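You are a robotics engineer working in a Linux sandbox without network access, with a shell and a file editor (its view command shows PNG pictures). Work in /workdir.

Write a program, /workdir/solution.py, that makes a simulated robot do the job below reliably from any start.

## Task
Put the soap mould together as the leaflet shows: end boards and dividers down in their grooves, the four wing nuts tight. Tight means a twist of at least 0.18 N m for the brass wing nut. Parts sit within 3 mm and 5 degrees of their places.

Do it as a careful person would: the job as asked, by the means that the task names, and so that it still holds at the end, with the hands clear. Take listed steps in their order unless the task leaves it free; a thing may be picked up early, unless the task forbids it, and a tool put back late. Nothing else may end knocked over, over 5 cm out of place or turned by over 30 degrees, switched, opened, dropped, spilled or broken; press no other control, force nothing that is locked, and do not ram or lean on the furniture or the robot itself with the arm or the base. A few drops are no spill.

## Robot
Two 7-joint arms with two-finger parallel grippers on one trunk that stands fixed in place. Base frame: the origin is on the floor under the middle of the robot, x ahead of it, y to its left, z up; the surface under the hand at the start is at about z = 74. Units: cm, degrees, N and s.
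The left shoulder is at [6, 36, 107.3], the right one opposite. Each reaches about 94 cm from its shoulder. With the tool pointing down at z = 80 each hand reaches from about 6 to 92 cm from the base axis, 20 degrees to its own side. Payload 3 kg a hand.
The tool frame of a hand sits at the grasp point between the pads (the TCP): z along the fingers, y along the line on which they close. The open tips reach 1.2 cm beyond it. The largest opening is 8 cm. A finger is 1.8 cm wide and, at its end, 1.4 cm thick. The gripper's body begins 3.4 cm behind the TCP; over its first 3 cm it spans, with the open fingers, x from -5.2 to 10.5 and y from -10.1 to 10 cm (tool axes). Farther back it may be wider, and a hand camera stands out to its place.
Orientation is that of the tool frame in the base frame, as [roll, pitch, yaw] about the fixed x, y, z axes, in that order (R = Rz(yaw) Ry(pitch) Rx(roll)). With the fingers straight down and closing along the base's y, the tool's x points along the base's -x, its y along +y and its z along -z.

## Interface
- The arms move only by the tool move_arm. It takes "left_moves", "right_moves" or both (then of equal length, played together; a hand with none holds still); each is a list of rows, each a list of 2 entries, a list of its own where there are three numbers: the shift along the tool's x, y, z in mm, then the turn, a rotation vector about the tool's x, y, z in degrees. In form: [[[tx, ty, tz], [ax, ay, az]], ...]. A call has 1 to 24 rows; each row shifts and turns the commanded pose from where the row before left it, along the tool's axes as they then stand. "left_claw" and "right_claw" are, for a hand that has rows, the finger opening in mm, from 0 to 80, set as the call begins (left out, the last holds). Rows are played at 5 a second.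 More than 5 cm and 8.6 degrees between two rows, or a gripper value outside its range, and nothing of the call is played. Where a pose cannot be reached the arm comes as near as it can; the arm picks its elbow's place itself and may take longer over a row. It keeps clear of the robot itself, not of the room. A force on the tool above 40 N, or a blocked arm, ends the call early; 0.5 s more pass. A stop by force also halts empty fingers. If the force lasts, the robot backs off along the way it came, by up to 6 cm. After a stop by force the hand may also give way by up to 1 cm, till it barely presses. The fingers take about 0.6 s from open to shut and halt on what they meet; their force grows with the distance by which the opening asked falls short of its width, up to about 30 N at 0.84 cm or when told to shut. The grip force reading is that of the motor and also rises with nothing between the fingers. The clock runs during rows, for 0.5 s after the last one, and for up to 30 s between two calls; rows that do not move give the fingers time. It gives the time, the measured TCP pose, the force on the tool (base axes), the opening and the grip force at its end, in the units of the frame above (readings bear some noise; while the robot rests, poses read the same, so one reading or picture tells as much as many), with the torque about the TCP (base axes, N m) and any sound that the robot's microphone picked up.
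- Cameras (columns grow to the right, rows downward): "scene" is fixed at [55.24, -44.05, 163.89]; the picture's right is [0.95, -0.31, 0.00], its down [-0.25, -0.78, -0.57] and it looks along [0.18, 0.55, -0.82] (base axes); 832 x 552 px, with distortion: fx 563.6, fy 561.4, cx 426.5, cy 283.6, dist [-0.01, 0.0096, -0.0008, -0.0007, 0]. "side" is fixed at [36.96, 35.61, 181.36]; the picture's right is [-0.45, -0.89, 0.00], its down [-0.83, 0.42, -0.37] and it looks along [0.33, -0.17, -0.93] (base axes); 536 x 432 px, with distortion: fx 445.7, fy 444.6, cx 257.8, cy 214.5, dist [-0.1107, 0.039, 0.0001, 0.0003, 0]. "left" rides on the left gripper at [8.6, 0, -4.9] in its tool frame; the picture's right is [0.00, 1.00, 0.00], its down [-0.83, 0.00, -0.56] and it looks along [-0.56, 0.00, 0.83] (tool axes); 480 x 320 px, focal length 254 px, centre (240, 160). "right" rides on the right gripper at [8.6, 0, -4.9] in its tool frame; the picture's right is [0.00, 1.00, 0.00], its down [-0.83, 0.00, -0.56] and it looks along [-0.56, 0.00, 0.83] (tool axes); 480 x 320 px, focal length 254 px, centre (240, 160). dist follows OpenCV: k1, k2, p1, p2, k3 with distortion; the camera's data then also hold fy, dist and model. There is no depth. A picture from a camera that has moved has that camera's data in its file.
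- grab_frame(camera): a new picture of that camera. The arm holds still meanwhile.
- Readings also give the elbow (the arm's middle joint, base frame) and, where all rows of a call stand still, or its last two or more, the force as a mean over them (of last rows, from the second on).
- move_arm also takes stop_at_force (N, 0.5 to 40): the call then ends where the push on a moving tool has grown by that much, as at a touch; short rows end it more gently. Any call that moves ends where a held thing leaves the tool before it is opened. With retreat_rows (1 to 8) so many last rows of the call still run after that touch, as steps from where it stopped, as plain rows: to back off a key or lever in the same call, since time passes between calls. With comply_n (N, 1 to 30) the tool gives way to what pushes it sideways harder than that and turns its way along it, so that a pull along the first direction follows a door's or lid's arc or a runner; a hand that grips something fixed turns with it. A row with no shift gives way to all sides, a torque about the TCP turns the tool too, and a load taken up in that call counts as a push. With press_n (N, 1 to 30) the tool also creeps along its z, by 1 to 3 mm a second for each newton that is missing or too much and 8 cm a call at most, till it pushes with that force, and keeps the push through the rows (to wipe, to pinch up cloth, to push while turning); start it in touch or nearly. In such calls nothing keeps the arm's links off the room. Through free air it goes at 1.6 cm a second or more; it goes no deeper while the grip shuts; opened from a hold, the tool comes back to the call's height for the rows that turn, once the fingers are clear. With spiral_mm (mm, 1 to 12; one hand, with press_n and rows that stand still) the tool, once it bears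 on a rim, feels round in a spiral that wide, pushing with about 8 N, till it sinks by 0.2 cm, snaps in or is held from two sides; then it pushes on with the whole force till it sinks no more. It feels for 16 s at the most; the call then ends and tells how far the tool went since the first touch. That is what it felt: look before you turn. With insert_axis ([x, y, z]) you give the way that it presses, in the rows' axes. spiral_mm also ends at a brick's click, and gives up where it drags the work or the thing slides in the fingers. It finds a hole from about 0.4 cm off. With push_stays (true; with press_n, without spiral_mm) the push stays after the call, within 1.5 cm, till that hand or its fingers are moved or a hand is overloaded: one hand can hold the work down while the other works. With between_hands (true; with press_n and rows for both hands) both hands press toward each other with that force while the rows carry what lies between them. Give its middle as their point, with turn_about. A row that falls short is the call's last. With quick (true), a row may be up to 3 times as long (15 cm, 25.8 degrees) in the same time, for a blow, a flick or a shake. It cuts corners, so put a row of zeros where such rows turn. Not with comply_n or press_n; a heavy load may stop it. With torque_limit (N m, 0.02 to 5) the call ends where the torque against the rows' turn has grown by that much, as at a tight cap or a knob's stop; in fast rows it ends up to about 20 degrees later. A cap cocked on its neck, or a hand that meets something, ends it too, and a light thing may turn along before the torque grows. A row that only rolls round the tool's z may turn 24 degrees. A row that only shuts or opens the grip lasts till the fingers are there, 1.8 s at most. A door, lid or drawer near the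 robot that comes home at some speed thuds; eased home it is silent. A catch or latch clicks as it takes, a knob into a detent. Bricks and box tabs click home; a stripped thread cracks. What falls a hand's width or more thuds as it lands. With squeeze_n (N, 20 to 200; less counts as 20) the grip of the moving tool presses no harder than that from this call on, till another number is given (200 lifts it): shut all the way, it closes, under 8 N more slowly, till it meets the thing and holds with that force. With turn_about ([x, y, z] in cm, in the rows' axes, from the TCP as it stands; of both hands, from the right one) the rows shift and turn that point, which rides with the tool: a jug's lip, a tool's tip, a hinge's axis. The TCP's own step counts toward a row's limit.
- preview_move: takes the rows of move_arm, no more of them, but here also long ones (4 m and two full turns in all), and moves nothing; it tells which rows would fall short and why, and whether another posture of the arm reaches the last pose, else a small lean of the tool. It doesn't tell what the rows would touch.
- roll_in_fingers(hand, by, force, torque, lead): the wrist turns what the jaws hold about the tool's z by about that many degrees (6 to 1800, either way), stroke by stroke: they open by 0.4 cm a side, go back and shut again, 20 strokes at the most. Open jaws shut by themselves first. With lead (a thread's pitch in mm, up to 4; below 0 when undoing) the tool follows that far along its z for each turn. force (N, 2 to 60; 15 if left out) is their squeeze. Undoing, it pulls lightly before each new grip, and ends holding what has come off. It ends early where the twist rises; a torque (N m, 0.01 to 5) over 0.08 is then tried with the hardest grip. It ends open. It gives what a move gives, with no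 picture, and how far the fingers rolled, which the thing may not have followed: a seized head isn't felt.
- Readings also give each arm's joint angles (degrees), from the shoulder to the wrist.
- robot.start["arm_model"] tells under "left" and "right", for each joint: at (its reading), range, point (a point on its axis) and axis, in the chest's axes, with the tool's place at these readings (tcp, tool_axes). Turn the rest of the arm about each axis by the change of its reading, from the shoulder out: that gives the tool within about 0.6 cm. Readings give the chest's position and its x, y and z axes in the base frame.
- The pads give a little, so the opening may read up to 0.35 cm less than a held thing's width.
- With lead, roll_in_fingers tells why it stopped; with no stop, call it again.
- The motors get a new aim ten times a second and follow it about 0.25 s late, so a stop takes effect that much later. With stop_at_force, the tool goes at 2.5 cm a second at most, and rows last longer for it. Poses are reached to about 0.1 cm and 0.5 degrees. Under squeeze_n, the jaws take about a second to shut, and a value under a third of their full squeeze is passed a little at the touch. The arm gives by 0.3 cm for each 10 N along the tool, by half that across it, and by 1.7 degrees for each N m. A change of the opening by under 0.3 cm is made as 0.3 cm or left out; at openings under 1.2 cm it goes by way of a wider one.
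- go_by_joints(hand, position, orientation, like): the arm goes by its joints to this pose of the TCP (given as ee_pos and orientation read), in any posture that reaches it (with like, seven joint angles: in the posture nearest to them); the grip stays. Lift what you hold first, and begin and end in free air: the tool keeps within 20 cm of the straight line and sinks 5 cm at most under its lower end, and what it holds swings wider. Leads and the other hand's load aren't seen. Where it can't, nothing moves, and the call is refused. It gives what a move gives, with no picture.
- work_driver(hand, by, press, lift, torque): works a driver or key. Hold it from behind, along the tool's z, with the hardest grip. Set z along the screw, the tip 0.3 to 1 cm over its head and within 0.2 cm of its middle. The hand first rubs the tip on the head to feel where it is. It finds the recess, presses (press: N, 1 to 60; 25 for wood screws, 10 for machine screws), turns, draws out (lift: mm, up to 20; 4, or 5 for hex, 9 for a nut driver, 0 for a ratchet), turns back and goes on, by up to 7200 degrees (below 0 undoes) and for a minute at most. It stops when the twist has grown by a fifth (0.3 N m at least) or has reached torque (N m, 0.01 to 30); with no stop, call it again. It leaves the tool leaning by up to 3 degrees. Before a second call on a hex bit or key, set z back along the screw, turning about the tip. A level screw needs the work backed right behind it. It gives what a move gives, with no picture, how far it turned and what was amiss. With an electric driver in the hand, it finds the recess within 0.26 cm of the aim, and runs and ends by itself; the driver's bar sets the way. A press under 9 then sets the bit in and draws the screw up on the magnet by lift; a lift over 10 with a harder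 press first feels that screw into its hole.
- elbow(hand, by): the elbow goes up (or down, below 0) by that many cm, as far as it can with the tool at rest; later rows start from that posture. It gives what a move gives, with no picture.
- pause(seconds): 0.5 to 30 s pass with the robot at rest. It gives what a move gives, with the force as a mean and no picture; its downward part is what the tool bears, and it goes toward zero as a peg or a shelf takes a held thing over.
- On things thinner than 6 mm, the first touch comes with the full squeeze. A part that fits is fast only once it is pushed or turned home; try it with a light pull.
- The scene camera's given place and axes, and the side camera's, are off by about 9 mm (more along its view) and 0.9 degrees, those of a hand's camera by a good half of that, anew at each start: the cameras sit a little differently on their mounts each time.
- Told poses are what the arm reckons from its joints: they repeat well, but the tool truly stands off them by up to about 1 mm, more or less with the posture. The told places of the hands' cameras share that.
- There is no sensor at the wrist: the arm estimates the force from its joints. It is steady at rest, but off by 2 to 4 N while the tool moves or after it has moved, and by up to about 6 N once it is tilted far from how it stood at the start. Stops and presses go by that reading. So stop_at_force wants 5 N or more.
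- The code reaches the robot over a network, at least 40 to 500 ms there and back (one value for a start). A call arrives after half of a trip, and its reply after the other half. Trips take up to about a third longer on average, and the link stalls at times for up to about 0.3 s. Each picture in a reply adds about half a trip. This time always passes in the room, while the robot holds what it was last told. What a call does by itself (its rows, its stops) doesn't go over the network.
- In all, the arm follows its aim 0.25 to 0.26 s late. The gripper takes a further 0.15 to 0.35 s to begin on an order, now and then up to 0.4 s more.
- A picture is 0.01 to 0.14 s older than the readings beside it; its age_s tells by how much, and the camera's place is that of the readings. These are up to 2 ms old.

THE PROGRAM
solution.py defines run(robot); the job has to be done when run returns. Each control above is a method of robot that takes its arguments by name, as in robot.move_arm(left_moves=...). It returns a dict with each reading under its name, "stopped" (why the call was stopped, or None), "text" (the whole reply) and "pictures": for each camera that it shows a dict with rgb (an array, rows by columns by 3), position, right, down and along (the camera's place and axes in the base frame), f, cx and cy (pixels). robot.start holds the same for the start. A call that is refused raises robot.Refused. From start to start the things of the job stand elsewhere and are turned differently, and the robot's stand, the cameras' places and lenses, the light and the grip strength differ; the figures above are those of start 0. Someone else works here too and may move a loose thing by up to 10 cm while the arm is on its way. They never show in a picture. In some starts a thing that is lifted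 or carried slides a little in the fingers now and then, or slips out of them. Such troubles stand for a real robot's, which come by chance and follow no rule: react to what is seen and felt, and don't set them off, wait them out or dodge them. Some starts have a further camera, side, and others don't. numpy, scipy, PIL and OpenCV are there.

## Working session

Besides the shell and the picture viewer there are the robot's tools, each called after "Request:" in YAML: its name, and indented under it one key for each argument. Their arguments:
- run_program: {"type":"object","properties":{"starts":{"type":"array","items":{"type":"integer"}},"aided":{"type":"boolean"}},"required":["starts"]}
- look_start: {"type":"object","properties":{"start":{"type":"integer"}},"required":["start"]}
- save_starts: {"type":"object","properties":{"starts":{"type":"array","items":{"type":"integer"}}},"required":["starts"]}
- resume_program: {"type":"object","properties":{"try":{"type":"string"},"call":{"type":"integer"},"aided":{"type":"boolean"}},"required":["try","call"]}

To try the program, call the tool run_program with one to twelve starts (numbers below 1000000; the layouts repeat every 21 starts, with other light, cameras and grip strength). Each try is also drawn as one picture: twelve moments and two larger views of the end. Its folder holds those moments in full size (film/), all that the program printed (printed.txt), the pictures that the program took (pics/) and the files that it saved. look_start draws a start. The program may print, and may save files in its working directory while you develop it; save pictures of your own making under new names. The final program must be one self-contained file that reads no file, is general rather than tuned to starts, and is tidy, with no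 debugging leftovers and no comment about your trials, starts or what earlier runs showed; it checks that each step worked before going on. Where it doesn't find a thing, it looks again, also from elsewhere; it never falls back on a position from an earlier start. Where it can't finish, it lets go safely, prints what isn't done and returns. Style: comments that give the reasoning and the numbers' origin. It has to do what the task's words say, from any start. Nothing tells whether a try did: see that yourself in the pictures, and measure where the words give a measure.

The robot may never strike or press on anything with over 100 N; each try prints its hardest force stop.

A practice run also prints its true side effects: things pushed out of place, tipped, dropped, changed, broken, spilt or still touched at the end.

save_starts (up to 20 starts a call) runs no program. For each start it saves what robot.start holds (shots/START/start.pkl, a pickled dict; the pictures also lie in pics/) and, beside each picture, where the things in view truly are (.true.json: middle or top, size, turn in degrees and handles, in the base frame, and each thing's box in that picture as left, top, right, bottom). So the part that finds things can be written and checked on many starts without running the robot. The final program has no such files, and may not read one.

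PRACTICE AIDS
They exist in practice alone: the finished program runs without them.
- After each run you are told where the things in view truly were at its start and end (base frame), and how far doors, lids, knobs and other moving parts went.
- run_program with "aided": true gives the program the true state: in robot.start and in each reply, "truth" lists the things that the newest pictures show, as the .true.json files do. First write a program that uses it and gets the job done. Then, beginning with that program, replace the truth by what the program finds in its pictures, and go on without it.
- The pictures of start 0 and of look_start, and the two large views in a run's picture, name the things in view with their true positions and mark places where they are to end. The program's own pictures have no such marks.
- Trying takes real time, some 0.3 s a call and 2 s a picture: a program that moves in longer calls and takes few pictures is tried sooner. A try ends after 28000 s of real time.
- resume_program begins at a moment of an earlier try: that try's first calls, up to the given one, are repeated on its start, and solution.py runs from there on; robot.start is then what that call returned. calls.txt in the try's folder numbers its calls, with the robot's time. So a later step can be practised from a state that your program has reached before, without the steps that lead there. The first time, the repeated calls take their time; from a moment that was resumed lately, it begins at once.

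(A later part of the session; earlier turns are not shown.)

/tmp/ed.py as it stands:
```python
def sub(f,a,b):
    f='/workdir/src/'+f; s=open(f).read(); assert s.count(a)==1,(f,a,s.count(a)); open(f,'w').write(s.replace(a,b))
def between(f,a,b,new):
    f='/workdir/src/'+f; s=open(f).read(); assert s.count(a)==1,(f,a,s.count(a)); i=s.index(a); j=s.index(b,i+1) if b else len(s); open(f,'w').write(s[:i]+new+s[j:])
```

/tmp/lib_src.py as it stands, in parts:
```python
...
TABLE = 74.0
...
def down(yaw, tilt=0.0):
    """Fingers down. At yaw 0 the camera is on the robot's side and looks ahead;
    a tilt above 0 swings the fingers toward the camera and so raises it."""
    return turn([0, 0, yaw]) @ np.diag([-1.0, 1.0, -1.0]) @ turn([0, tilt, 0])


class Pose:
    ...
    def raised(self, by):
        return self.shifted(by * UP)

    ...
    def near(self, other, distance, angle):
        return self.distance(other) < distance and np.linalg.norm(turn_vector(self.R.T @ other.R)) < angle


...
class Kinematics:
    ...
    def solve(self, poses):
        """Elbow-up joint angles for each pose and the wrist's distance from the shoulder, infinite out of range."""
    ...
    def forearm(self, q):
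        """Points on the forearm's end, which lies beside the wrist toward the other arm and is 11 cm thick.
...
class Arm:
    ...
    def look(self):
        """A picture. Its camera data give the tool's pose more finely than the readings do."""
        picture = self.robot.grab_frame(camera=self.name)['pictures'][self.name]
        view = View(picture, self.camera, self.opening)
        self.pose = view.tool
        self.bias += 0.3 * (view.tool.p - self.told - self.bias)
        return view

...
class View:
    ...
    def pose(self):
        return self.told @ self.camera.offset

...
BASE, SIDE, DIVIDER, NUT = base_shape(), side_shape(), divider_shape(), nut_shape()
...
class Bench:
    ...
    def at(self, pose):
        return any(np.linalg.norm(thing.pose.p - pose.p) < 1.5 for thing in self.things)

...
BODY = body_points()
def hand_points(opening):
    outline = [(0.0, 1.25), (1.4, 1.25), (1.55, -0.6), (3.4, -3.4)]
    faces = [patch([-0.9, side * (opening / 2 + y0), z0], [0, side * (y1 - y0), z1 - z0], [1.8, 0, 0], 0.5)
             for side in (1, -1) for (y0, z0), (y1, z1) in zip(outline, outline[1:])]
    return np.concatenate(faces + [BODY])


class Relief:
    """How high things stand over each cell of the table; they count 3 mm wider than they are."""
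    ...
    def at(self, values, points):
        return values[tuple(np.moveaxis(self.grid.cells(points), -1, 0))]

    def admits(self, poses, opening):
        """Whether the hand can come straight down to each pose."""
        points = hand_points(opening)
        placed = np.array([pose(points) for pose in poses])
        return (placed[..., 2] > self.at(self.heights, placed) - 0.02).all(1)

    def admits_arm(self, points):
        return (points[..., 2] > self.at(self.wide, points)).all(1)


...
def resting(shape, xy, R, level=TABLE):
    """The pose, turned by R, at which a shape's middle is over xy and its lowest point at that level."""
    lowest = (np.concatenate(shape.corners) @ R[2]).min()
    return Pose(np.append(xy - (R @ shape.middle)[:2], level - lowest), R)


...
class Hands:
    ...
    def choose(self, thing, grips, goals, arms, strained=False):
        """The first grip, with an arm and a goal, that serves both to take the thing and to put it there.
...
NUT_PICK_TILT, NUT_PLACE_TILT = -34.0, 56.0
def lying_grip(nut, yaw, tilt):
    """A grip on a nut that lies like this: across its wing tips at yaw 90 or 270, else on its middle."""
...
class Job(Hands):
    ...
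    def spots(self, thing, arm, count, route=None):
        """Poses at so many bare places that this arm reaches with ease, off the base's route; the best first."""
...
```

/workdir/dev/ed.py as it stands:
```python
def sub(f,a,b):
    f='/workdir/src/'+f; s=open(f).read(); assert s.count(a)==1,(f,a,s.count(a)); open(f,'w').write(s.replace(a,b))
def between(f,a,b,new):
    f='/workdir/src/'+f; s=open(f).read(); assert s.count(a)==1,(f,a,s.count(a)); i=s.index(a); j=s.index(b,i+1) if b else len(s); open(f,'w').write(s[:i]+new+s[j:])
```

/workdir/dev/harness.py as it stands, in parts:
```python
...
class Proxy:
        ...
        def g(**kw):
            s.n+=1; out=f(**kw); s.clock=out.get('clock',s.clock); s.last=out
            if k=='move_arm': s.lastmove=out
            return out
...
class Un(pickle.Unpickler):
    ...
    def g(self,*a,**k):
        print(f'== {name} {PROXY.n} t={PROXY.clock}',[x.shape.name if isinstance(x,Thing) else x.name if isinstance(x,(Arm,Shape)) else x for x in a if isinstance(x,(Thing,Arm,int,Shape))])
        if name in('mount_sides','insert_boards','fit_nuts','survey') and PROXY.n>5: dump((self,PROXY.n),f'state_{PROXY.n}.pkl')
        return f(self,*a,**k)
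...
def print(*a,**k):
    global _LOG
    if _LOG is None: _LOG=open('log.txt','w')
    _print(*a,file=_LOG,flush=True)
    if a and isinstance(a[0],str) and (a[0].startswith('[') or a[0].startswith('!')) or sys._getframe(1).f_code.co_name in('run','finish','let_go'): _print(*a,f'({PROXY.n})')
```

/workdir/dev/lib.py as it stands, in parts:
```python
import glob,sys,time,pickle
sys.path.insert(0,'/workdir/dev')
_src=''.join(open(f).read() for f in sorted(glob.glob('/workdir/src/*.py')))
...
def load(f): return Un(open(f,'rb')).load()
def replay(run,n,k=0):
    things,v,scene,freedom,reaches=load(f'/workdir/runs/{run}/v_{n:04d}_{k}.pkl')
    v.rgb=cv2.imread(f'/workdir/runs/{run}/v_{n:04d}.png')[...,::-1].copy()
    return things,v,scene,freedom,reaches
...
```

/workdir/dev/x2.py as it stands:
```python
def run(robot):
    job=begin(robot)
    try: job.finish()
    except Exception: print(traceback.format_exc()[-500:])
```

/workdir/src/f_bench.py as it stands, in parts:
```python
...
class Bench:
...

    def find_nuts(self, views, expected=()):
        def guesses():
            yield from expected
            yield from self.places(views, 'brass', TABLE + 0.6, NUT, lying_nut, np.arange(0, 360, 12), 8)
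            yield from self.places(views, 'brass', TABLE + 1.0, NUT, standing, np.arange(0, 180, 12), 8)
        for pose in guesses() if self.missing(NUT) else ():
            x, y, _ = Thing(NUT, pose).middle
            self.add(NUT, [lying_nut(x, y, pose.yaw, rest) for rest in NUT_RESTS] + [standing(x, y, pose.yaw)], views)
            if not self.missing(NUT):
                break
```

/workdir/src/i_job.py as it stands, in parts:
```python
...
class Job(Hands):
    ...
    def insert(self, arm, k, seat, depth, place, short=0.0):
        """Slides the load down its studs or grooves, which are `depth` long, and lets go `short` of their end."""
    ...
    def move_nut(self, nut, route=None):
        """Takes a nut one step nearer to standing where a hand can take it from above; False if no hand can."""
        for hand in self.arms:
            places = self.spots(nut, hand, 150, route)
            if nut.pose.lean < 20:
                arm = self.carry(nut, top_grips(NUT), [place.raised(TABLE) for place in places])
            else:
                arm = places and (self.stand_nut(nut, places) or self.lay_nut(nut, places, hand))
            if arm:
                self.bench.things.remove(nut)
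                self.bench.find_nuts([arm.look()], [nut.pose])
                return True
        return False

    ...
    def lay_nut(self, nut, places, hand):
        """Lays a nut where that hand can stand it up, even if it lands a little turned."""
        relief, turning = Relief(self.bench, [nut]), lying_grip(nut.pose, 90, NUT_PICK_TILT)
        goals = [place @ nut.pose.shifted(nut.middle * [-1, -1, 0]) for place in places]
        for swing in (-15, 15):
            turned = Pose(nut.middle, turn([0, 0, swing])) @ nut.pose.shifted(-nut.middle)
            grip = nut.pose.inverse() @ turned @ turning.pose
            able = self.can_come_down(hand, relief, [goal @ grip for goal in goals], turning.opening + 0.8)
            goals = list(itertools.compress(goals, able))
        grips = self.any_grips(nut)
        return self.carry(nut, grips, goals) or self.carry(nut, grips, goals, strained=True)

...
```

```bash
cd /workdir && python3 - <<'E'
import sys; sys.path.insert(0,'/workdir/dev')
from ed import *
sub('f_bench.py',"""    def find_nuts(self, views, expected=()):
        def guesses():
            yield from expected
""","""    def find_nuts(self, views):
        def guesses():
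""")
sub('i_job.py',"self.bench.find_nuts([arm.look()], [nut.pose])","self.bench.find_nuts([arm.look()])")
E
dev/lg 049_start1003 327 372 170 | grep -v "m<release\|m<close_on\|t<put"
```

```text
== move_nut 327 t=479.7 ['wing nut']
== move_nut 327 t=479.7 ['wing nut']
== take 327 t=479.7 ['left', 'wing nut']
328 t485.8 l t<close_on n21 p[85.07 16.11 81.44] e[0. 0.04 -0.03] F[-2.1 0.4 0.4] Tz0.19 o4.83
 fit wing nut share 0.83 [83.79 16.7 75.02] r[40.22 -66.5 -102.4] d[-0.08 0. 0.02] [0. 0. 0.29]
331 t489.1 l m<lower n9 p[85.03 16.17 75.46] e[0.04 0.09 -0.03] F[-0.7 -0.7 2.1] Tz0.13 o4.83
332 t491.3 l grip<close_on n6 p[85.04 16.17 75.47] e[0.04 0.09 -0.02] F[-0.8 -0.6 2.1] Tz0.13 o3.73
 fit wing nut held share 1.00 [-1.56 0.03 0.31] r[-48.62 48.87 -80.18] d[-0.15 0.03 0.09] [0.1 6.74 -0.14]
 fit wing nut held share 1.00 [-1.58 0.03 0.33] r[-49.79 50.25 -79.67] d[-0.02 0.01 0.02] [0.09 1.66 -0.09]
 slid wing nut [0.04 0.01 0.04] [-0.03 0. -0.02] [0.09 1.66 -0.09]
 fit wing nut held share 0.92 [-1.42 0.03 0.21] r[-43.57 43.59 -82.19] d[-0. 0.03 -0.01] [-0.01 -0. -0.05]
337 t499.8 l m<lower n5 p[77.99 32.44 75.48] e[0. 0.03 0.02] F[-2.9 1.7 0.6] Tz0.09 o3.73
339 t501.6 l grip<release n4 p[77.99 32.43 75.49] e[0. 0.02 0.02] F[-2.7 2.2 0.2] Tz0.09 o4.83
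 fit wing nut share 0.90 [78.1 31.11 75.05] r[65.99 1.54 2.37] d[0.03 0.06 0.02] [0. 0. 0.82]
 fit wing nut share 0.78 [78.07 31.06 74.79] r[-14.04 -126.58 -116.13] d[-0. 0.1 0.02] [-0. -0. -2.51]
 fit wing nut share 0.75 [78.15 31.07 74.78] r[-21.09 128.39 119.1] d[0.08 0.12 0.01] [0. -0. 4.82]
 fit wing nut share 0.50 [78.04 32.4 76.06] r[0. 0. 3.18] d[0. 0.4 0.01] [-0. 0. 1.34]
 fit wing nut share 0.22 [77.98 32.93 73.98] r[-0. -0. -177.86] d[-0.05 0.93 -0.02] [0. 0. 0.3]
== move_nut 341 t=503.0 ['wing nut']
== move_nut 341 t=503.0 ['wing nut']
== take 341 t=503.0 ['left', 'wing nut']
342 t506.4 l t<close_on n8 p[77.99 32.46 81.31] e[-0.04 0.03 -0.02] F[-1.7 1.7 -1.1] Tz-0.11 o4.83
 fit wing nut share 0.99 [78.06 31.11 75.05] r[65.99 1.66 2.55] d[-0.04 0.01 0.] [-0. -0. 0.21]
345 t509.7 l m<lower n9 p[77.98 32.45 75.32] e[-0.01 0.01 -0.01] F[-1.4 0.9 1.1] Tz-0.01 o4.83
346 t511.8 l grip<close_on n6 p[77.97 32.45 75.31] e[-0.01 0.02 -0.02] F[-1.3 0.8 1.1] Tz-0.01 o3.75
 fit wing nut held share 1.00 [-1.43 0.01 0.33] r[-58.53 58.54 -75.54] d[-0.07 0.01 0.08] [-0.01 9.55 -0.02]
 fit wing nut held share 1.00 [-1.41 0.01 0.34] r[-59.2 59.31 -75.18] d[0.02 -0. 0.] [0.04 0.96 -0.05]
 slid wing nut [0.04 0. 0.03] [0.01 -0. -0.02] [0.04 0.96 -0.05]
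 fit wing nut held share 1.00 [-1.36 0.02 0.25] r[-51.31 51.3 -79.01] d[0. 0.02 0.] [-0.02 -0. -0.01]
350 t516.7 l m<lower n5 p[77.97 32.45 75.28] e[-0.01 0.06 -0.05] F[-0.9 1.3 1.6] Tz0.21 o3.75
352 t518.6 l grip<release n4 p[77.97 32.45 75.28] e[-0. 0.06 -0.05] F[-1. 1.2 1.5] Tz0.2 o4.76
 fit wing nut share 0.99 [78.02 31.1 75.04] r[65.99 1.4 2.15] d[-0.04 0.02 0.01] [-0. 0. -0.11]
 fit wing nut share 0.80 [77.98 31.03 74.77] r[-15.42 -126.95 -116.73] d[-0.08 0.04 -0.] [0. -0. -4.38]
 fit wing nut share 0.84 [78.09 31.07 74.78] r[-22.18 128.65 119.53] d[0.03 0.08 0.01] [0. 0. 5.03]
 fit wing nut share 0.61 [77.96 32.48 76.07] r[0. 0. 2.78] d[-0.06 0.44 0.02] [0. -0. 0.25]
 fit wing nut share 0.21 [77.76 32.91 74.] r[-0. -0. -174.71] d[-0.25 0.88 -0.] [0. 0. 2.76]
== move_nut 354 t=520.0 ['wing nut']
== move_nut 354 t=520.0 ['wing nut']
== take 354 t=520.0 ['left', 'wing nut']
355 t523.2 l t<close_on n7 p[77.94 32.44 81.28] e[-0.02 0.02 -0.05] F[-1.9 0.7 1.4] Tz-0.01 o4.76
 fit wing nut share 0.96 [78.01 31.09 75.05] r[65.99 1.35 2.08] d[-0.02 -0.01 0.01] [-0. -0. -0.08]
358 t526.6 l m<lower n9 p[77.95 32.46 75.27] e[-0. 0.05 -0.07] F[-1.4 -0.1 0.7] Tz0.0 o4.76
359 t528.8 l grip<close_on n6 p[77.95 32.46 75.27] e[-0.01 0.05 -0.07] F[-1.3 -0.1 0.7] Tz0.01 o3.75
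 fit wing nut held share 0.98 [-1.48 0.02 0.34] r[-58.07 58.11 -75.77] d[-0.1 0.02 0.08] [0.01 8.97 -0.04]
 fit wing nut held share 0.98 [-1.41 0.02 0.32] r[-58.99 59.17 -75.27] d[0.07 0. -0.02] [0.06 1.31 -0.05]
 slid wing nut [0.09 0. 0.07] [0.06 0. -0.06] [0.06 1.31 -0.05]
 fit wing nut held share 1.00 [-1.38 0.02 0.26] r[-51.29 51.31 -79.02] d[-0. 0.02 -0.01] [-0. -0. -0.02]
363 t533.7 l m<lower n5 p[78. 32.45 75.3] e[0.01 0.06 -0.03] F[-2.4 3. 0.2] Tz0.07 o3.77
365 t535.4 l grip<release n4 p[77.99 32.45 75.3] e[0.01 0.05 -0.03] F[-2.3 3. -0.3] Tz0.07 o4.76
 fit wing nut share 0.94 [78.06 31.03 75.04] r[65.99 1.38 2.12] d[-0. -0. 0.01] [-0. 0. -0.17]
 fit wing nut share 0.77 [78.01 30.98 74.78] r[-15.71 -127.03 -116.85] d[-0.06 0.03 0.01] [-0. 0. -4.66]
 fit wing nut share 0.80 [78.16 31.02 74.78] r[-23.04 128.84 119.87] d[0.09 0.07 0.01] [-0. 0. 5.72]
 fit wing nut share 0.59 [78. 32.42 76.07] r[0. 0. 3.02] d[-0.02 0.43 0.02] [-0. -0. 0.45]
 fit wing nut share 0.24 [77.84 32.93 73.99] r[-0. -0. -172.48] d[-0.18 0.94 -0.01] [0. 0. 4.96]
== move_nut 367 t=536.8 ['wing nut']
== move_nut 367 t=536.8 ['wing nut']
== take 367 t=536.8 ['left', 'wing nut']
368 t539.6 l t<close_on n8 p[77.98 32.43 85.74] e[-0.02 0.01 0.01] F[-0.3 -0.3 -0.8] Tz-0.11 o4.76
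370 t541.6 l t<close_on n3 p[78.05 32.44 81.6] e[0.05 0.02 -0.02] F[-1. 0.3 0.4] Tz0.01 o4.76
 fit wing nut share 0.95 [78.09 30.87 75.04] r[65.98 1.78 2.75] d[0.03 -0.16 -0.] [0. 0. 0.7]
```

```bash
cd /workdir && dev/py <<'E'
run='049_start1003'
_,b=load(f'/workdir/runs/{run}/survey_529.pkl')
for n in (342+1,355+1,368+3):
    import os
    fs=glob.glob(f'/workdir/runs/{run}/v_{n:04d}_0.pkl')
    if not fs: print('no',n); continue
    things,v,scene,fr,re_=replay(run,n)
    b.things=scene; nut=things[0]; job=Dry(b)
    relief=Relief(b,[nut]); g=lying_grip(nut.pose,90,NUT_PICK_TILT); pose=nut.pose@g.pose
    arm=job.left
    print(n,nut.middle,nut.pose.yaw,'admits',relief.admits([pose],g.opening))
    for rise in (0,9):
        q,st=arm.kinematics.solve([pose.raised(rise)]); print('   ',q.round(1),st,relief.admits_arm(arm.kinematics.forearm(q)))
    pts=pose(hand_points(g.opening)); d=pts[:,2]-relief.at(relief.heights,pts); print('   ',d.min(),hand_points(g.opening)[d.argmin()],pts[d.argmin()])
    for hand in job.arms:
        places=job.spots(nut,hand,150)
        turning=g; tilt = min(NUT_PLACE_TILT, NUT_PICK_TILT + nut.pose.lean - 10)
        stood = resting(NUT, np.zeros(2), down(0, tilt) @ turning.pose.R.T)
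        stood = stood.raised(max(0.1, TABLE + 0.05 - (stood @ turning.pose)(BODY)[:, 2].min()))
        pl=job.choose(nut,[turning],[p@stood for p in places],job.arms)
        print('   ',hand.name,len(places),pl and pl[2].p)
E
```

```text
343 [78.054 32.04  74.633] -177.3331136129512 admits [False]
    [[  -3.6   58.6    0.    76.6   43.4   54.4 -120. ]] [65.299] [ True]
    [[  -4.    48.3    0.    81.4   40.9   58.7 -115.9]] [63.978] [ True]
    -0.23360596516658916 [11.2  4.6 -6.7] [82.022 45.718 74.911]
    left 1356 None
    right 1428 None
356 [77.982 32.033 74.618] -177.57378730803768 admits [False]
    [[  -3.6   58.6    0.    76.7   43.4   54.5 -120.2]] [65.275] [ True]
    [[  -4.1   48.3    0.    81.5   40.8   58.8 -116.1]] [63.956] [ True]
    -0.23360596516656074 [11.2  4.6 -6.7] [82.007 45.704 74.911]
    left 1356 None
    right 1428 None
371 [78.021 31.966 74.623] -177.60571817717897 admits [ True]
    [[  -3.6   58.6    0.    76.5   43.3   54.5 -120.1]] [65.309] [ True]
    [[  -4.    48.3    0.    81.4   40.8   58.8 -116. ]] [63.992] [ True]
    0.06294118272127491 [ 9.9 -4.6 -4.8] [72.951 43.109 74.063]
    left 1356 [78.    32.417 74.677]
    right 1428 None
```

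```bash
cd /workdir && python3 - <<'E'
import sys; sys.path.insert(0,'/workdir/dev')
from ed import *
sub('i_job.py',"""        for swing in (-15, 15):
""","""        goals = [goal for goal in goals if not goal.near(nut.pose, 3.0, 25.0)]
        for swing in (-15, 0, 15):
""")
E
dev/build.sh dev/x2.py
```

```text
(no output)
```

Request:
run_program:
  starts: [1008,1009,1010,1011,1012,1013,1014,1015,1016,1017,1018]

```text
start 1008: the program ran to its end; ended at 1365 s after 678 calls; force stops 0; side effects: none; picture: runs/050_start1008/film.png
truly, at the start (base frame, cm): mould base middle [69.6, 13.1, 77.8], turned -40.0 degrees; mould side middle [75.0, 48.7, 76.6], turned 3.0 degrees; mould side middle [71.6, 65.2, 76.6], turned -174.0 degrees; end board middle [68.3, -9.6, 77.4], turned -63.0 degrees; mould divider middle [70.0, -13.2, 78.3], turned -63.0 degrees; mould divider middle [71.8, -16.7, 78.3], turned -63.0 degrees; mould divider middle [73.6, -20.3, 78.3], turned -63.0 degrees; mould divider middle [75.4, -23.9, 78.3], turned -63.0 degrees; end board middle [77.2, -27.5, 77.4], turned -63.0 degrees; brass wing nut middle [83.0, 39.7, 74.6], turned -178.0 degrees; brass wing nut middle [66.9, 55.1, 74.6], turned 113.0 degrees; brass wing nut middle [76.8, 34.1, 74.6], turned -100.0 degrees; brass wing nut middle [91.5, 13.4, 74.6], turned 28.0 degrees; slotted block middle [72.7, -18.5, 75.2], turned -63.0 degrees
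truly, at the end (base frame, cm): mould base middle [70.1, 37.2, 77.8], turned -11.0 degrees; mould side middle [71.0, 41.7, 78.4], turned 169.0 degrees; mould side middle [69.2, 32.5, 78.4], turned -12.0 degrees; end board middle [60.1, 39.2, 78.4], turned -11.0 degrees; mould divider middle [64.3, 38.3, 79.3], turned -11.0 degrees; mould divider middle [68.2, 37.5, 79.3], turned -11.0 degrees; mould divider middle [72.1, 36.7, 79.3], turned -11.0 degrees; mould divider middle [76.0, 35.9, 79.3], turned -11.0 degrees; end board middle [80.2, 35.1, 78.4], turned -11.0 degrees; brass wing nut middle [56.7, 35.1, 82.0], turned -21.0 degrees; brass wing nut middle [58.5, 44.3, 82.0], turned -23.0 degrees; brass wing nut middle [83.6, 39.2, 82.0], turned 142.0 degrees; brass wing nut middle [81.8, 30.0, 82.0], turned -82.0 degrees
The mould is together. (678)

start 1009: the program ran to its end; ended at 1273 s after 648 calls; force stops 0; side effects: none; picture: runs/050_start1009/film.png
truly, at the start (base frame, cm): mould base middle [62.2, 2.6, 77.8], turned 96.0 degrees; mould side middle [73.0, 27.6, 76.6], turned -4.0 degrees; mould side middle [80.7, 41.4, 76.6], turned -3.0 degrees; end board middle [85.0, -20.4, 77.4], turned -105.0 degrees; mould divider middle [84.0, -24.2, 78.3], turned -105.0 degrees; mould divider middle [83.0, -28.1, 78.3], turned -105.0 degrees; mould divider middle [81.9, -32.0, 78.3], turned -105.0 degrees; mould divider middle [80.9, -35.8, 78.3], turned -105.0 degrees; end board middle [79.8, -39.7, 77.4], turned -105.0 degrees; brass wing nut middle [77.1, 5.7, 74.6], turned -179.0 degrees; brass wing nut middle [71.7, 48.2, 74.6], turned -135.0 degrees; brass wing nut middle [76.8, 33.9, 74.6], turned 170.0 degrees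; brass wing nut middle [78.8, -4.3, 74.6], turned -51.0 degrees; slotted block middle [82.4, -30.0, 75.2], turned -105.0 degrees
truly, at the end (base frame, cm): mould base middle [62.1, 2.6, 77.8], turned 95.0 degrees; mould side middle [66.7, 3.1, 78.4], turned 95.0 degrees; mould side middle [57.4, 2.3, 78.4], turned -85.0 degrees; end board middle [63.0, -7.5, 78.4], turned -85.0 degrees; mould divider middle [61.5, 8.7, 79.3], turned -84.0 degrees; mould divider middle [61.9, 4.7, 79.3], turned -85.0 degrees; mould divider middle [62.3, 0.7, 79.3], turned -84.0 degrees; mould divider middle [62.7, -3.3, 79.3], turned -85.0 degrees; end board middle [61.1, 12.9, 78.4], turned -85.0 degrees; brass wing nut middle [56.2, 15.0, 82.0], turned -110.0 degrees; brass wing nut middle [67.9, -9.7, 82.0], turned 59.0 degrees; brass wing nut middle [65.6, 15.8, 82.0], turned -101.0 degrees; brass wing nut middle [58.5, -10.5, 82.0], turned -126.0 degrees; slotted block middle [82.4, -30.0, 75.2], turned -105.0 degrees
The mould is together. (648)

start 1010: the program ran to its end; ended at 1786 s after 964 calls; force stops 0; side effects: none; picture: runs/050_start1010/film.png
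truly, at the start (base frame, cm): mould base middle [68.7, 16.4, 77.8], turned 9.0 degrees; mould side middle [70.5, 42.9, 76.6], turned 174.0 degrees; mould side middle [79.2, 53.6, 76.6], turned -1.0 degrees; end board middle [78.2, -7.5, 77.4], turned -81.0 degrees; mould divider middle [78.8, -11.5, 78.3], turned -81.0 degrees; mould divider middle [79.4, -15.5, 78.3], turned -81.0 degrees; mould divider middle [80.1, -19.4, 78.3], turned -81.0 degrees; mould divider middle [80.7, -23.4, 78.3], turned -81.0 degrees; end board middle [81.3, -27.3, 77.4], turned -81.0 degrees; brass wing nut middle [73.2, 33.1, 74.6], turned 50.0 degrees; brass wing nut middle [77.6, 1.4, 74.6], turned -114.0 degrees; brass wing nut middle [70.9, 64.9, 74.6], turned 38.0 degrees; brass wing nut middle [79.4, 30.0, 74.6], turned -164.0 degrees; slotted block middle [79.7, -17.4, 75.2], turned -81.0 degrees
truly, at the end (base frame, cm): mould base middle [61.1, 5.1, 77.8], turned 86.0 degrees; mould side middle [56.5, 5.4, 78.4], turned -94.0 degrees; mould side middle [65.8, 4.8, 78.4], turned 86.0 degrees; end board middle [61.9, 15.3, 78.4], turned -94.0 degrees; mould divider middle [61.6, 11.0, 79.3], turned -94.0 degrees; mould divider middle [61.3, 7.0, 79.3], turned -94.0 degrees; mould divider middle [61.1, 3.1, 79.3], turned -94.0 degrees; mould divider middle [60.7, -1.0, 79.3], turned -94.0 degrees; end board middle [60.4, -5.2, 78.4], turned -94.0 degrees; brass wing nut middle [66.7, 17.5, 82.0], turned -106.0 degrees; brass wing nut middle [55.5, -7.3, 82.0], turned -128.0 degrees; brass wing nut middle [64.9, -8.0, 82.0], turned -110.0 degrees; brass wing nut middle [57.4, 18.2, 82.0], turned -97.0 degrees
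Looking again: the left arm did not get to [65.9  4.5 88.3]: stopped in row 4 (left hand): the held thing left the tool; the commanded pose is now the measured one. (117)
Looking again: the right arm did not get to [60.5 -5.4 88.2]: stopped in row 5 (right hand): the held thing left the tool; the commanded pose is now the measured one. (191)
Looking again: the left arm did not get to [60.4 32.1 77.3]: stopped in row 14 (left hand): the held thing left the tool; the commanded pose is now the measured one. (469)
Looking again: the fingers missed the wing nut. (622)
Looking again: the wing nut slipped out of the fingers. (768)
The mould is together. (964)

start 1011: the program ran to its end; ended at 1766 s after 863 calls; force stops 0; side effects: none; picture: runs/050_start1011/film.png
truly, at the start (base frame, cm): mould base middle [77.4, -6.5, 77.8], turned 27.0 degrees; mould side middle [72.4, 26.5, 76.6], turned 3.0 degrees; mould side middle [74.1, 33.9, 76.6], turned -8.0 degrees; end board middle [79.4, -25.3, 77.4], turned -121.0 degrees; mould divider middle [77.4, -28.7, 78.3], turned -121.0 degrees; mould divider middle [75.3, -32.2, 78.3], turned -121.0 degrees; mould divider middle [73.3, -35.6, 78.3], turned -121.0 degrees; mould divider middle [71.2, -39.0, 78.3], turned -121.0 degrees; end board middle [69.2, -42.5, 77.4], turned -121.0 degrees; brass wing nut middle [91.8, 27.0, 74.6], turned 160.0 degrees; brass wing nut middle [89.3, 14.7, 74.6], turned 136.0 degrees; brass wing nut middle [78.4, 11.8, 74.6], turned -46.0 degrees; brass wing nut middle [68.9, 10.3, 74.6], turned -98.0 degrees; slotted block middle [74.3, -33.9, 75.2], turned -121.0 degrees
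truly, at the end (base frame, cm): mould base middle [66.4, 10.7, 77.8], turned -91.0 degrees; mould side middle [61.7, 10.8, 78.4], turned -92.0 degrees; mould side middle [71.1, 10.5, 78.4], turned 89.0 degrees; end board middle [66.2, 0.4, 78.4], turned 88.0 degrees; mould divider middle [66.1, 4.7, 79.3], turned 88.0 degrees; mould divider middle [66.4, 8.7, 79.3], turned 88.0 degrees; mould divider middle [66.5, 12.7, 79.3], turned 88.0 degrees; mould divider middle [66.6, 16.7, 79.3], turned 88.0 degrees; end board middle [66.7, 20.9, 78.4], turned 88.0 degrees; brass wing nut middle [61.4, -2.0, 82.0], turned 67.0 degrees; brass wing nut middle [71.4, 23.4, 82.0], turned 95.0 degrees; brass wing nut middle [62.0, 23.6, 82.0], turned -100.0 degrees; brass wing nut middle [70.8, -2.2, 82.0], turned -112.0 degrees; slotted block middle [74.2, -34.0, 75.2], turned -121.0 degrees
Looking again: the right arm did not get to [65.4  7.9 88.1]: stopped in row 4 (right hand): the held thing left the tool; the commanded pose is now the measured one. (176)
The mould is together. (863)

start 1012: the program ran to its end; ended at 1392 s after 677 calls; force stops 0; side effects: none; picture: runs/050_start1012/film.png
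truly, at the start (base frame, cm): mould base middle [75.2, 5.7, 77.8], turned 15.0 degrees; mould side middle [70.1, 41.3, 76.6], turned 2.0 degrees; mould side middle [72.4, 46.7, 76.6], turned -2.0 degrees; end board middle [78.9, -10.4, 77.4], turned -115.0 degrees; mould divider middle [77.2, -14.0, 78.3], turned -115.0 degrees; mould divider middle [75.5, -17.7, 78.3], turned -115.0 degrees; mould divider middle [73.8, -21.3, 78.3], turned -115.0 degrees; mould divider middle [72.1, -24.9, 78.3], turned -115.0 degrees; end board middle [70.5, -28.6, 77.4], turned -115.0 degrees; brass wing nut middle [86.0, 31.4, 74.6], turned 131.0 degrees; brass wing nut middle [68.5, 55.3, 74.6], turned -14.0 degrees; brass wing nut middle [64.0, 28.3, 74.6], turned -29.0 degrees; brass wing nut middle [75.2, 22.8, 74.6], turned 120.0 degrees; slotted block middle [74.7, -19.5, 75.2], turned -115.0 degrees
truly, at the end (base frame, cm): mould base middle [61.8, 4.0, 77.8], turned 78.0 degrees; mould side middle [57.2, 5.0, 78.4], turned -102.0 degrees; mould side middle [66.4, 3.0, 78.4], turned 78.0 degrees; end board middle [63.8, 14.1, 78.4], turned -102.0 degrees; mould divider middle [63.0, 9.8, 79.3], turned -102.0 degrees; mould divider middle [62.2, 6.0, 79.3], turned -102.0 degrees; mould divider middle [61.3, 2.0, 79.3], turned -102.0 degrees; mould divider middle [60.6, -1.9, 79.3], turned -102.0 degrees; end board middle [59.6, -6.1, 78.4], turned -102.0 degrees; brass wing nut middle [69.0, 15.5, 82.0], turned -95.0 degrees; brass wing nut middle [54.5, -7.6, 82.0], turned 58.0 degrees; brass wing nut middle [63.7, -9.5, 82.0], turned -123.0 degrees; brass wing nut middle [59.8, 17.5, 82.0], turned -98.0 degrees
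The mould is together. (677)

start 1013: the program ran to its end; ended at 1535 s after 834 calls; force stops 0; side effects: none; picture: runs/050_start1013/film.png
truly, at the start (base frame, cm): mould base middle [78.8, 3.8, 77.8], turned 17.0 degrees; mould side middle [88.8, 34.5, 76.6], turned -173.0 degrees; mould side middle [74.9, 45.0, 76.6], turned -161.0 degrees; end board middle [78.8, -25.5, 77.4], turned -122.0 degrees; mould divider middle [76.6, -28.9, 78.3], turned -122.0 degrees; mould divider middle [74.5, -32.3, 78.3], turned -122.0 degrees; mould divider middle [72.4, -35.7, 78.3], turned -122.0 degrees; mould divider middle [70.2, -39.0, 78.3], turned -122.0 degrees; end board middle [68.1, -42.4, 77.4], turned -122.0 degrees; brass wing nut middle [60.6, 21.9, 74.6], turned 161.0 degrees; brass wing nut middle [88.2, 18.3, 74.6], turned 90.0 degrees; brass wing nut middle [68.0, 24.5, 74.6], turned -2.0 degrees; brass wing nut middle [75.4, 22.8, 74.6], turned 70.0 degrees; slotted block middle [73.4, -34.0, 75.2], turned -122.0 degrees
truly, at the end (base frame, cm): mould base middle [63.9, 4.3, 77.8], turned 88.0 degrees; mould side middle [59.1, 4.4, 78.4], turned -92.0 degrees; mould side middle [68.5, 4.2, 78.4], turned 88.0 degrees; end board middle [63.6, -6.0, 78.4], turned -91.0 degrees; mould divider middle [64.1, 10.3, 79.3], turned -91.0 degrees; mould divider middle [64.0, 6.3, 79.3], turned -91.0 degrees; mould divider middle [63.8, 2.3, 79.3], turned -91.0 degrees; mould divider middle [63.7, -1.7, 79.3], turned -91.0 degrees; end board middle [64.1, 14.6, 78.4], turned -91.0 degrees; brass wing nut middle [68.9, 16.9, 82.0], turned -100.0 degrees; brass wing nut middle [59.6, 17.2, 82.0], turned 79.0 degrees; brass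 wing nut middle [58.8, -8.4, 82.0], turned 62.0 degrees; brass wing nut middle [68.2, -8.6, 82.0], turned -117.0 degrees; slotted block middle [73.4, -34.0, 75.2], turned -122.0 degrees
Looking again: the right arm did not get to [63.7 -5.8 88.2]: stopped in row 13 (right hand): the held thing left the tool; the commanded pose is now the measured one. (172)
Looking again: the left arm did not get to [64.9 32.5 78.1]: stopped in row 7 (left hand): the held thing left the tool; the commanded pose is now the measured one. (610)
Looking again: the left arm did not get to [59.  -8.3 86.1]: stopped in row 4 (left hand): the held thing left the tool; the commanded pose is now the measured one. (677)
The mould is together. (834)

start 1014: the program ran to its end; ended at 2447 s after 1459 calls; force stops 0; side effects: none; picture: runs/050_start1014/film.png
truly, at the start (base frame, cm): mould base middle [85.4, 9.0, 77.8], turned -4.0 degrees; mould side middle [82.1, 37.8, 76.6], turned -169.0 degrees; mould side middle [73.5, 52.5, 76.6], turned 180.0 degrees; end board middle [75.1, -12.6, 77.4], turned -67.0 degrees; mould divider middle [76.7, -16.3, 78.3], turned -67.0 degrees; mould divider middle [78.2, -20.0, 78.3], turned -67.0 degrees; mould divider middle [79.8, -23.6, 78.3], turned -67.0 degrees; mould divider middle [81.4, -27.3, 78.3], turned -67.0 degrees; end board middle [83.0, -31.0, 77.4], turned -67.0 degrees; brass wing nut middle [77.5, -4.7, 74.6], turned 23.0 degrees; brass wing nut middle [72.9, 26.1, 74.6], turned 92.0 degrees; brass wing nut middle [82.0, 62.1, 74.6], turned 65.0 degrees; brass wing nut middle [68.6, 46.3, 74.6], turned -47.0 degrees; slotted block middle [79.0, -21.8, 75.2], turned -67.0 degrees
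truly, at the end (base frame, cm): mould base middle [63.9, 5.3, 77.8], turned 93.0 degrees; mould side middle [68.6, 5.5, 78.4], turned 93.0 degrees; mould side middle [59.1, 5.0, 78.4], turned -87.0 degrees; end board middle [64.4, -5.0, 78.4], turned 93.0 degrees; mould divider middle [64.2, -0.7, 79.3], turned 93.0 degrees; mould divider middle [64.1, 3.2, 79.6], turned 93.0 degrees; mould divider middle [63.8, 7.3, 79.3], turned 93.0 degrees; mould divider middle [63.7, 11.3, 79.3], turned 93.0 degrees; end board middle [63.5, 15.5, 78.4], turned 93.0 degrees; brass wing nut middle [67.9, 18.3, 82.0], turned -97.0 degrees; brass wing nut middle [61.4, 5.1, 76.6], turned 94.0 degrees; brass wing nut middle [58.5, 17.8, 82.0], turned -110.0 degrees; brass wing nut middle [69.2, -7.3, 82.0], turned -119.0 degrees
Looking again: the fingers missed the base. (96)
Looking again: the end board slipped out of the fingers. (230)
Looking again: the wing nut slipped out of the fingers. (394)
Looking again: the left arm did not get to [63.9 31.9 77.6]: stopped in row 5 (left hand): the held thing left the tool; the commanded pose is now the measured one. (490)
Looking again: a wing nut was not found. (889)
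Looking again: a wing nut was not found. (952)
Looking again: a wing nut was not found. (1015)
Looking again: a wing nut was not found. (1078)
Looking again: a wing nut was not found. (1141)
Looking again: a wing nut was not found. (1183)
Looking again: a wing nut was not found. (1247)
Looking again: a wing nut was not found. (1287)
Looking again: a wing nut was not found. (1328)
Looking again: a wing nut was not found. (1393)
Looking again: a wing nut was not found. (1455)
Not done: 1 wing nut(s) not tight. (1459)

start 1015: the program ran to its end; ended at 911 s after 566 calls; force stops 0; side effects: none; picture: runs/050_start1015/film.png
truly, at the start (base frame, cm): mould base middle [73.0, 7.9, 77.8], turned 92.0 degrees; mould side middle [78.0, 37.0, 76.6], turned 8.0 degrees; mould side middle [77.6, 55.5, 76.6], turned 149.0 degrees; end board middle [66.4, -16.6, 77.4], turned -89.0 degrees; mould divider middle [66.5, -20.6, 78.3], turned -89.0 degrees; mould divider middle [66.5, -24.6, 78.3], turned -89.0 degrees; mould divider middle [66.6, -28.6, 78.3], turned -89.0 degrees; mould divider middle [66.6, -32.6, 78.3], turned -89.0 degrees; end board middle [66.7, -36.6, 77.4], turned -89.0 degrees; brass wing nut middle [90.4, 14.4, 74.6], turned -149.0 degrees; brass wing nut middle [87.2, 26.7, 74.6], turned -94.0 degrees; brass wing nut middle [71.4, 25.5, 74.6], turned 0.0 degrees; brass wing nut middle [76.8, 28.5, 74.6], turned -141.0 degrees; slotted block middle [66.6, -26.6, 75.2], turned -89.0 degrees
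truly, at the end (base frame, cm): mould base middle [62.2, 5.5, 77.8], turned 92.0 degrees; mould side middle [77.2, 39.6, 75.2], turned 0.0 degrees; mould side middle [66.8, 5.7, 78.4], turned 92.0 degrees; end board middle [66.4, -16.6, 77.4], turned -89.0 degrees; mould divider middle [66.5, -20.6, 78.3], turned -89.0 degrees; mould divider middle [66.5, -24.6, 78.3], turned -89.0 degrees; mould divider middle [66.6, -28.6, 78.3], turned -89.0 degrees; mould divider middle [66.6, -32.6, 78.3], turned -89.0 degrees; end board middle [66.7, -36.6, 77.4], turned -89.0 degrees; brass wing nut middle [90.4, 14.4, 74.6], turned -149.0 degrees; brass wing nut middle [87.2, 26.7, 74.6], turned -94.0 degrees; brass wing nut middle [61.9, 33.9, 74.6], turned 150.0 degrees; brass wing nut middle [76.8, 28.5, 74.6], turned -141.0 degrees; slotted block middle [66.6, -26.6, 75.2], turned -89.0 degrees
Looking again: the left arm did not get to [68.3  7.7 88.4]: stopped in row 8 (left hand): the held thing left the tool; the commanded pose is now the measured one. (49)
Looking again: a side was not found. (145)
Looking again: a side was not found. (187)
Looking again: a side was not found. (228)
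Looking again: a side was not found. (270)
Looking again: a side was not found. (313)
Looking again: a side was not found. (355)
Looking again: a side was not found. (395)
Looking again: a side was not found. (437)
Looking again: a side was not found. (480)
Looking again: a side was not found. (522)
Looking again: a side was not found. (563)
Not done: 1 side(s) not in place, 2 end board(s) not in place, 4 divider(s) not in place, 4 wing nut(s) not tight. (566)

start 1016: the program ran to its end; ended at 1489 s after 726 calls; force stops 1, the hardest at 40 N; side effects: none; picture: runs/050_start1016/film.png
truly, at the start (base frame, cm): mould base middle [89.0, 12.6, 77.8], turned 94.0 degrees; mould side middle [76.3, 43.7, 76.6], turned 11.0 degrees; mould side middle [72.5, 57.8, 76.6], turned 8.0 degrees; end board middle [80.1, -16.6, 77.4], turned -84.0 degrees; mould divider middle [80.5, -20.6, 78.3], turned -84.0 degrees; mould divider middle [80.9, -24.5, 78.3], turned -84.0 degrees; mould divider middle [81.4, -28.5, 78.3], turned -84.0 degrees; mould divider middle [81.8, -32.5, 78.3], turned -84.0 degrees; end board middle [82.3, -36.5, 77.4], turned -84.0 degrees; brass wing nut middle [62.1, 16.7, 74.6], turned -58.0 degrees; brass wing nut middle [77.3, 34.9, 74.6], turned 149.0 degrees; brass wing nut middle [77.3, 51.3, 74.6], turned 8.0 degrees; brass wing nut middle [66.0, 23.4, 74.6], turned -3.0 degrees
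truly, at the end (base frame, cm): mould base middle [67.1, 4.7, 77.8], turned 66.0 degrees; mould side middle [62.9, 6.7, 78.4], turned -114.0 degrees; mould side middle [71.4, 2.7, 78.4], turned 66.0 degrees; end board middle [71.3, 14.1, 78.4], turned -115.0 degrees; mould divider middle [69.6, 10.2, 79.3], turned -115.0 degrees; mould divider middle [67.9, 6.5, 79.3], turned -115.0 degrees; mould divider middle [66.4, 2.8, 79.3], turned -115.0 degrees; mould divider middle [64.7, -0.8, 79.3], turned -115.0 degrees; end board middle [62.9, -4.7, 78.4], turned -115.0 degrees; brass wing nut middle [68.1, 18.3, 82.0], turned -146.0 degrees; brass wing nut middle [76.7, 14.4, 82.0], turned -122.0 degrees; brass wing nut middle [66.1, -8.9, 82.0], turned -142.0 degrees; brass wing nut middle [57.6, -5.0, 82.0], turned 43.0 degrees; slotted block middle [81.2, -26.6, 75.2], turned -84.0 degrees
The mould is together. (726)

start 1017: the program ran to its end; ended at 974 s after 597 calls; force stops 0; side effects: none; picture: runs/050_start1017/film.png
truly, at the start (base frame, cm): mould base middle [81.7, 8.4, 77.8], turned -176.0 degrees; mould side middle [80.9, 36.8, 76.6], turned -2.0 degrees; mould side middle [71.4, 43.8, 76.6], turned 2.0 degrees; end board middle [79.8, -18.1, 77.4], turned -84.0 degrees; mould divider middle [80.2, -22.1, 78.3], turned -84.0 degrees; mould divider middle [80.6, -26.1, 78.3], turned -84.0 degrees; mould divider middle [81.0, -30.1, 78.3], turned -84.0 degrees; mould divider middle [81.4, -34.0, 78.3], turned -84.0 degrees; end board middle [81.8, -38.0, 77.4], turned -84.0 degrees; brass wing nut middle [67.8, -4.8, 74.6], turned 46.0 degrees; brass wing nut middle [84.0, 22.7, 74.6], turned 100.0 degrees; brass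 wing nut middle [71.4, 49.3, 74.6], turned -167.0 degrees; brass wing nut middle [61.2, 21.5, 74.6], turned -76.0 degrees; slotted block middle [80.8, -28.1, 75.2], turned -84.0 degrees
truly, at the end (base frame, cm): mould base middle [61.3, 5.3, 77.8], turned -89.0 degrees; mould side middle [80.8, 42.0, 75.2], turned 4.0 degrees; mould side middle [56.5, 5.2, 78.4], turned -89.0 degrees; end board middle [79.8, -18.1, 77.4], turned -84.0 degrees; mould divider middle [80.2, -22.1, 78.3], turned -84.0 degrees; mould divider middle [80.6, -26.1, 78.3], turned -84.0 degrees; mould divider middle [81.0, -30.1, 78.3], turned -84.0 degrees; mould divider middle [81.4, -34.0, 78.3], turned -84.0 degrees; end board middle [81.8, -38.0, 77.4], turned -84.0 degrees; brass wing nut middle [63.9, 45.6, 74.6], turned 129.0 degrees; brass wing nut middle [75.7, 49.5, 75.0], turned 7.0 degrees; brass wing nut middle [71.4, 49.3, 74.6], turned -167.0 degrees; brass wing nut middle [59.9, 38.2, 74.6], turned -164.0 degrees; slotted block middle [80.8, -28.1, 75.2], turned -84.0 degrees
Looking again: the left arm did not get to [66.   5.2 88.5]: stopped in row 7 (left hand): the held thing left the tool; the commanded pose is now the measured one. (175)
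Looking again: a side was not found. (219)
Looking again: a side was not found. (261)
Looking again: a side was not found. (303)
Looking again: a side was not found. (344)
Looking again: a side was not found. (384)
Looking again: a side was not found. (426)
Looking again: a side was not found. (469)
Looking again: a side was not found. (511)
Looking again: a side was not found. (551)
Looking again: a side was not found. (593)
Not done: 1 side(s) not in place, 2 end board(s) not in place, 4 divider(s) not in place, 4 wing nut(s) not tight. (597)

start 1018: the program ran to its end; ended at 1589 s after 819 calls; force stops 0; side effects: none; picture: runs/050_start1018/film.png
truly, at the start (base frame, cm): mould base middle [76.8, 13.6, 77.8], turned -92.0 degrees; mould side middle [71.9, 48.0, 76.6], turned -1.0 degrees; mould side middle [65.1, 66.3, 76.6], turned -111.0 degrees; end board middle [79.9, -8.8, 77.4], turned -93.0 degrees; mould divider middle [79.7, -12.8, 78.3], turned -93.0 degrees; mould divider middle [79.5, -16.8, 78.3], turned -93.0 degrees; mould divider middle [79.3, -20.8, 78.3], turned -93.0 degrees; mould divider middle [79.0, -24.8, 78.3], turned -93.0 degrees; end board middle [78.8, -28.8, 77.4], turned -93.0 degrees; brass wing nut middle [61.3, 26.1, 74.6], turned 23.0 degrees; brass wing nut middle [76.2, 40.1, 74.6], turned 110.0 degrees; brass wing nut middle [83.6, 32.9, 74.6], turned -4.0 degrees; brass wing nut middle [90.9, 25.0, 74.6], turned 40.0 degrees; slotted block middle [79.4, -18.8, 75.2], turned -93.0 degrees
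truly, at the end (base frame, cm): mould base middle [61.8, 3.3, 77.8], turned -92.0 degrees; mould side middle [66.5, 3.2, 78.4], turned 88.0 degrees; mould side middle [57.1, 3.4, 78.4], turned -92.0 degrees; end board middle [62.0, 13.5, 78.4], turned -92.0 degrees; mould divider middle [62.0, 9.3, 79.3], turned -92.0 degrees; mould divider middle [61.8, 5.3, 79.3], turned -92.0 degrees; mould divider middle [61.7, 1.3, 79.3], turned -92.0 degrees; mould divider middle [61.6, -2.7, 79.3], turned -92.0 degrees; end board middle [61.5, -7.0, 78.4], turned -92.0 degrees; brass wing nut middle [66.1, -9.6, 82.0], turned -115.0 degrees; brass wing nut middle [66.9, 16.0, 82.0], turned 93.0 degrees; brass wing nut middle [57.5, 16.2, 82.0], turned 85.0 degrees; brass wing nut middle [56.7, -9.3, 82.0], turned -119.0 degrees
Looking again: the left arm did not get to [66.  -6.9 86. ]: stopped in row 16 (left hand): the held thing left the tool; the commanded pose is now the measured one. (475)
The mould is together. (819)
```

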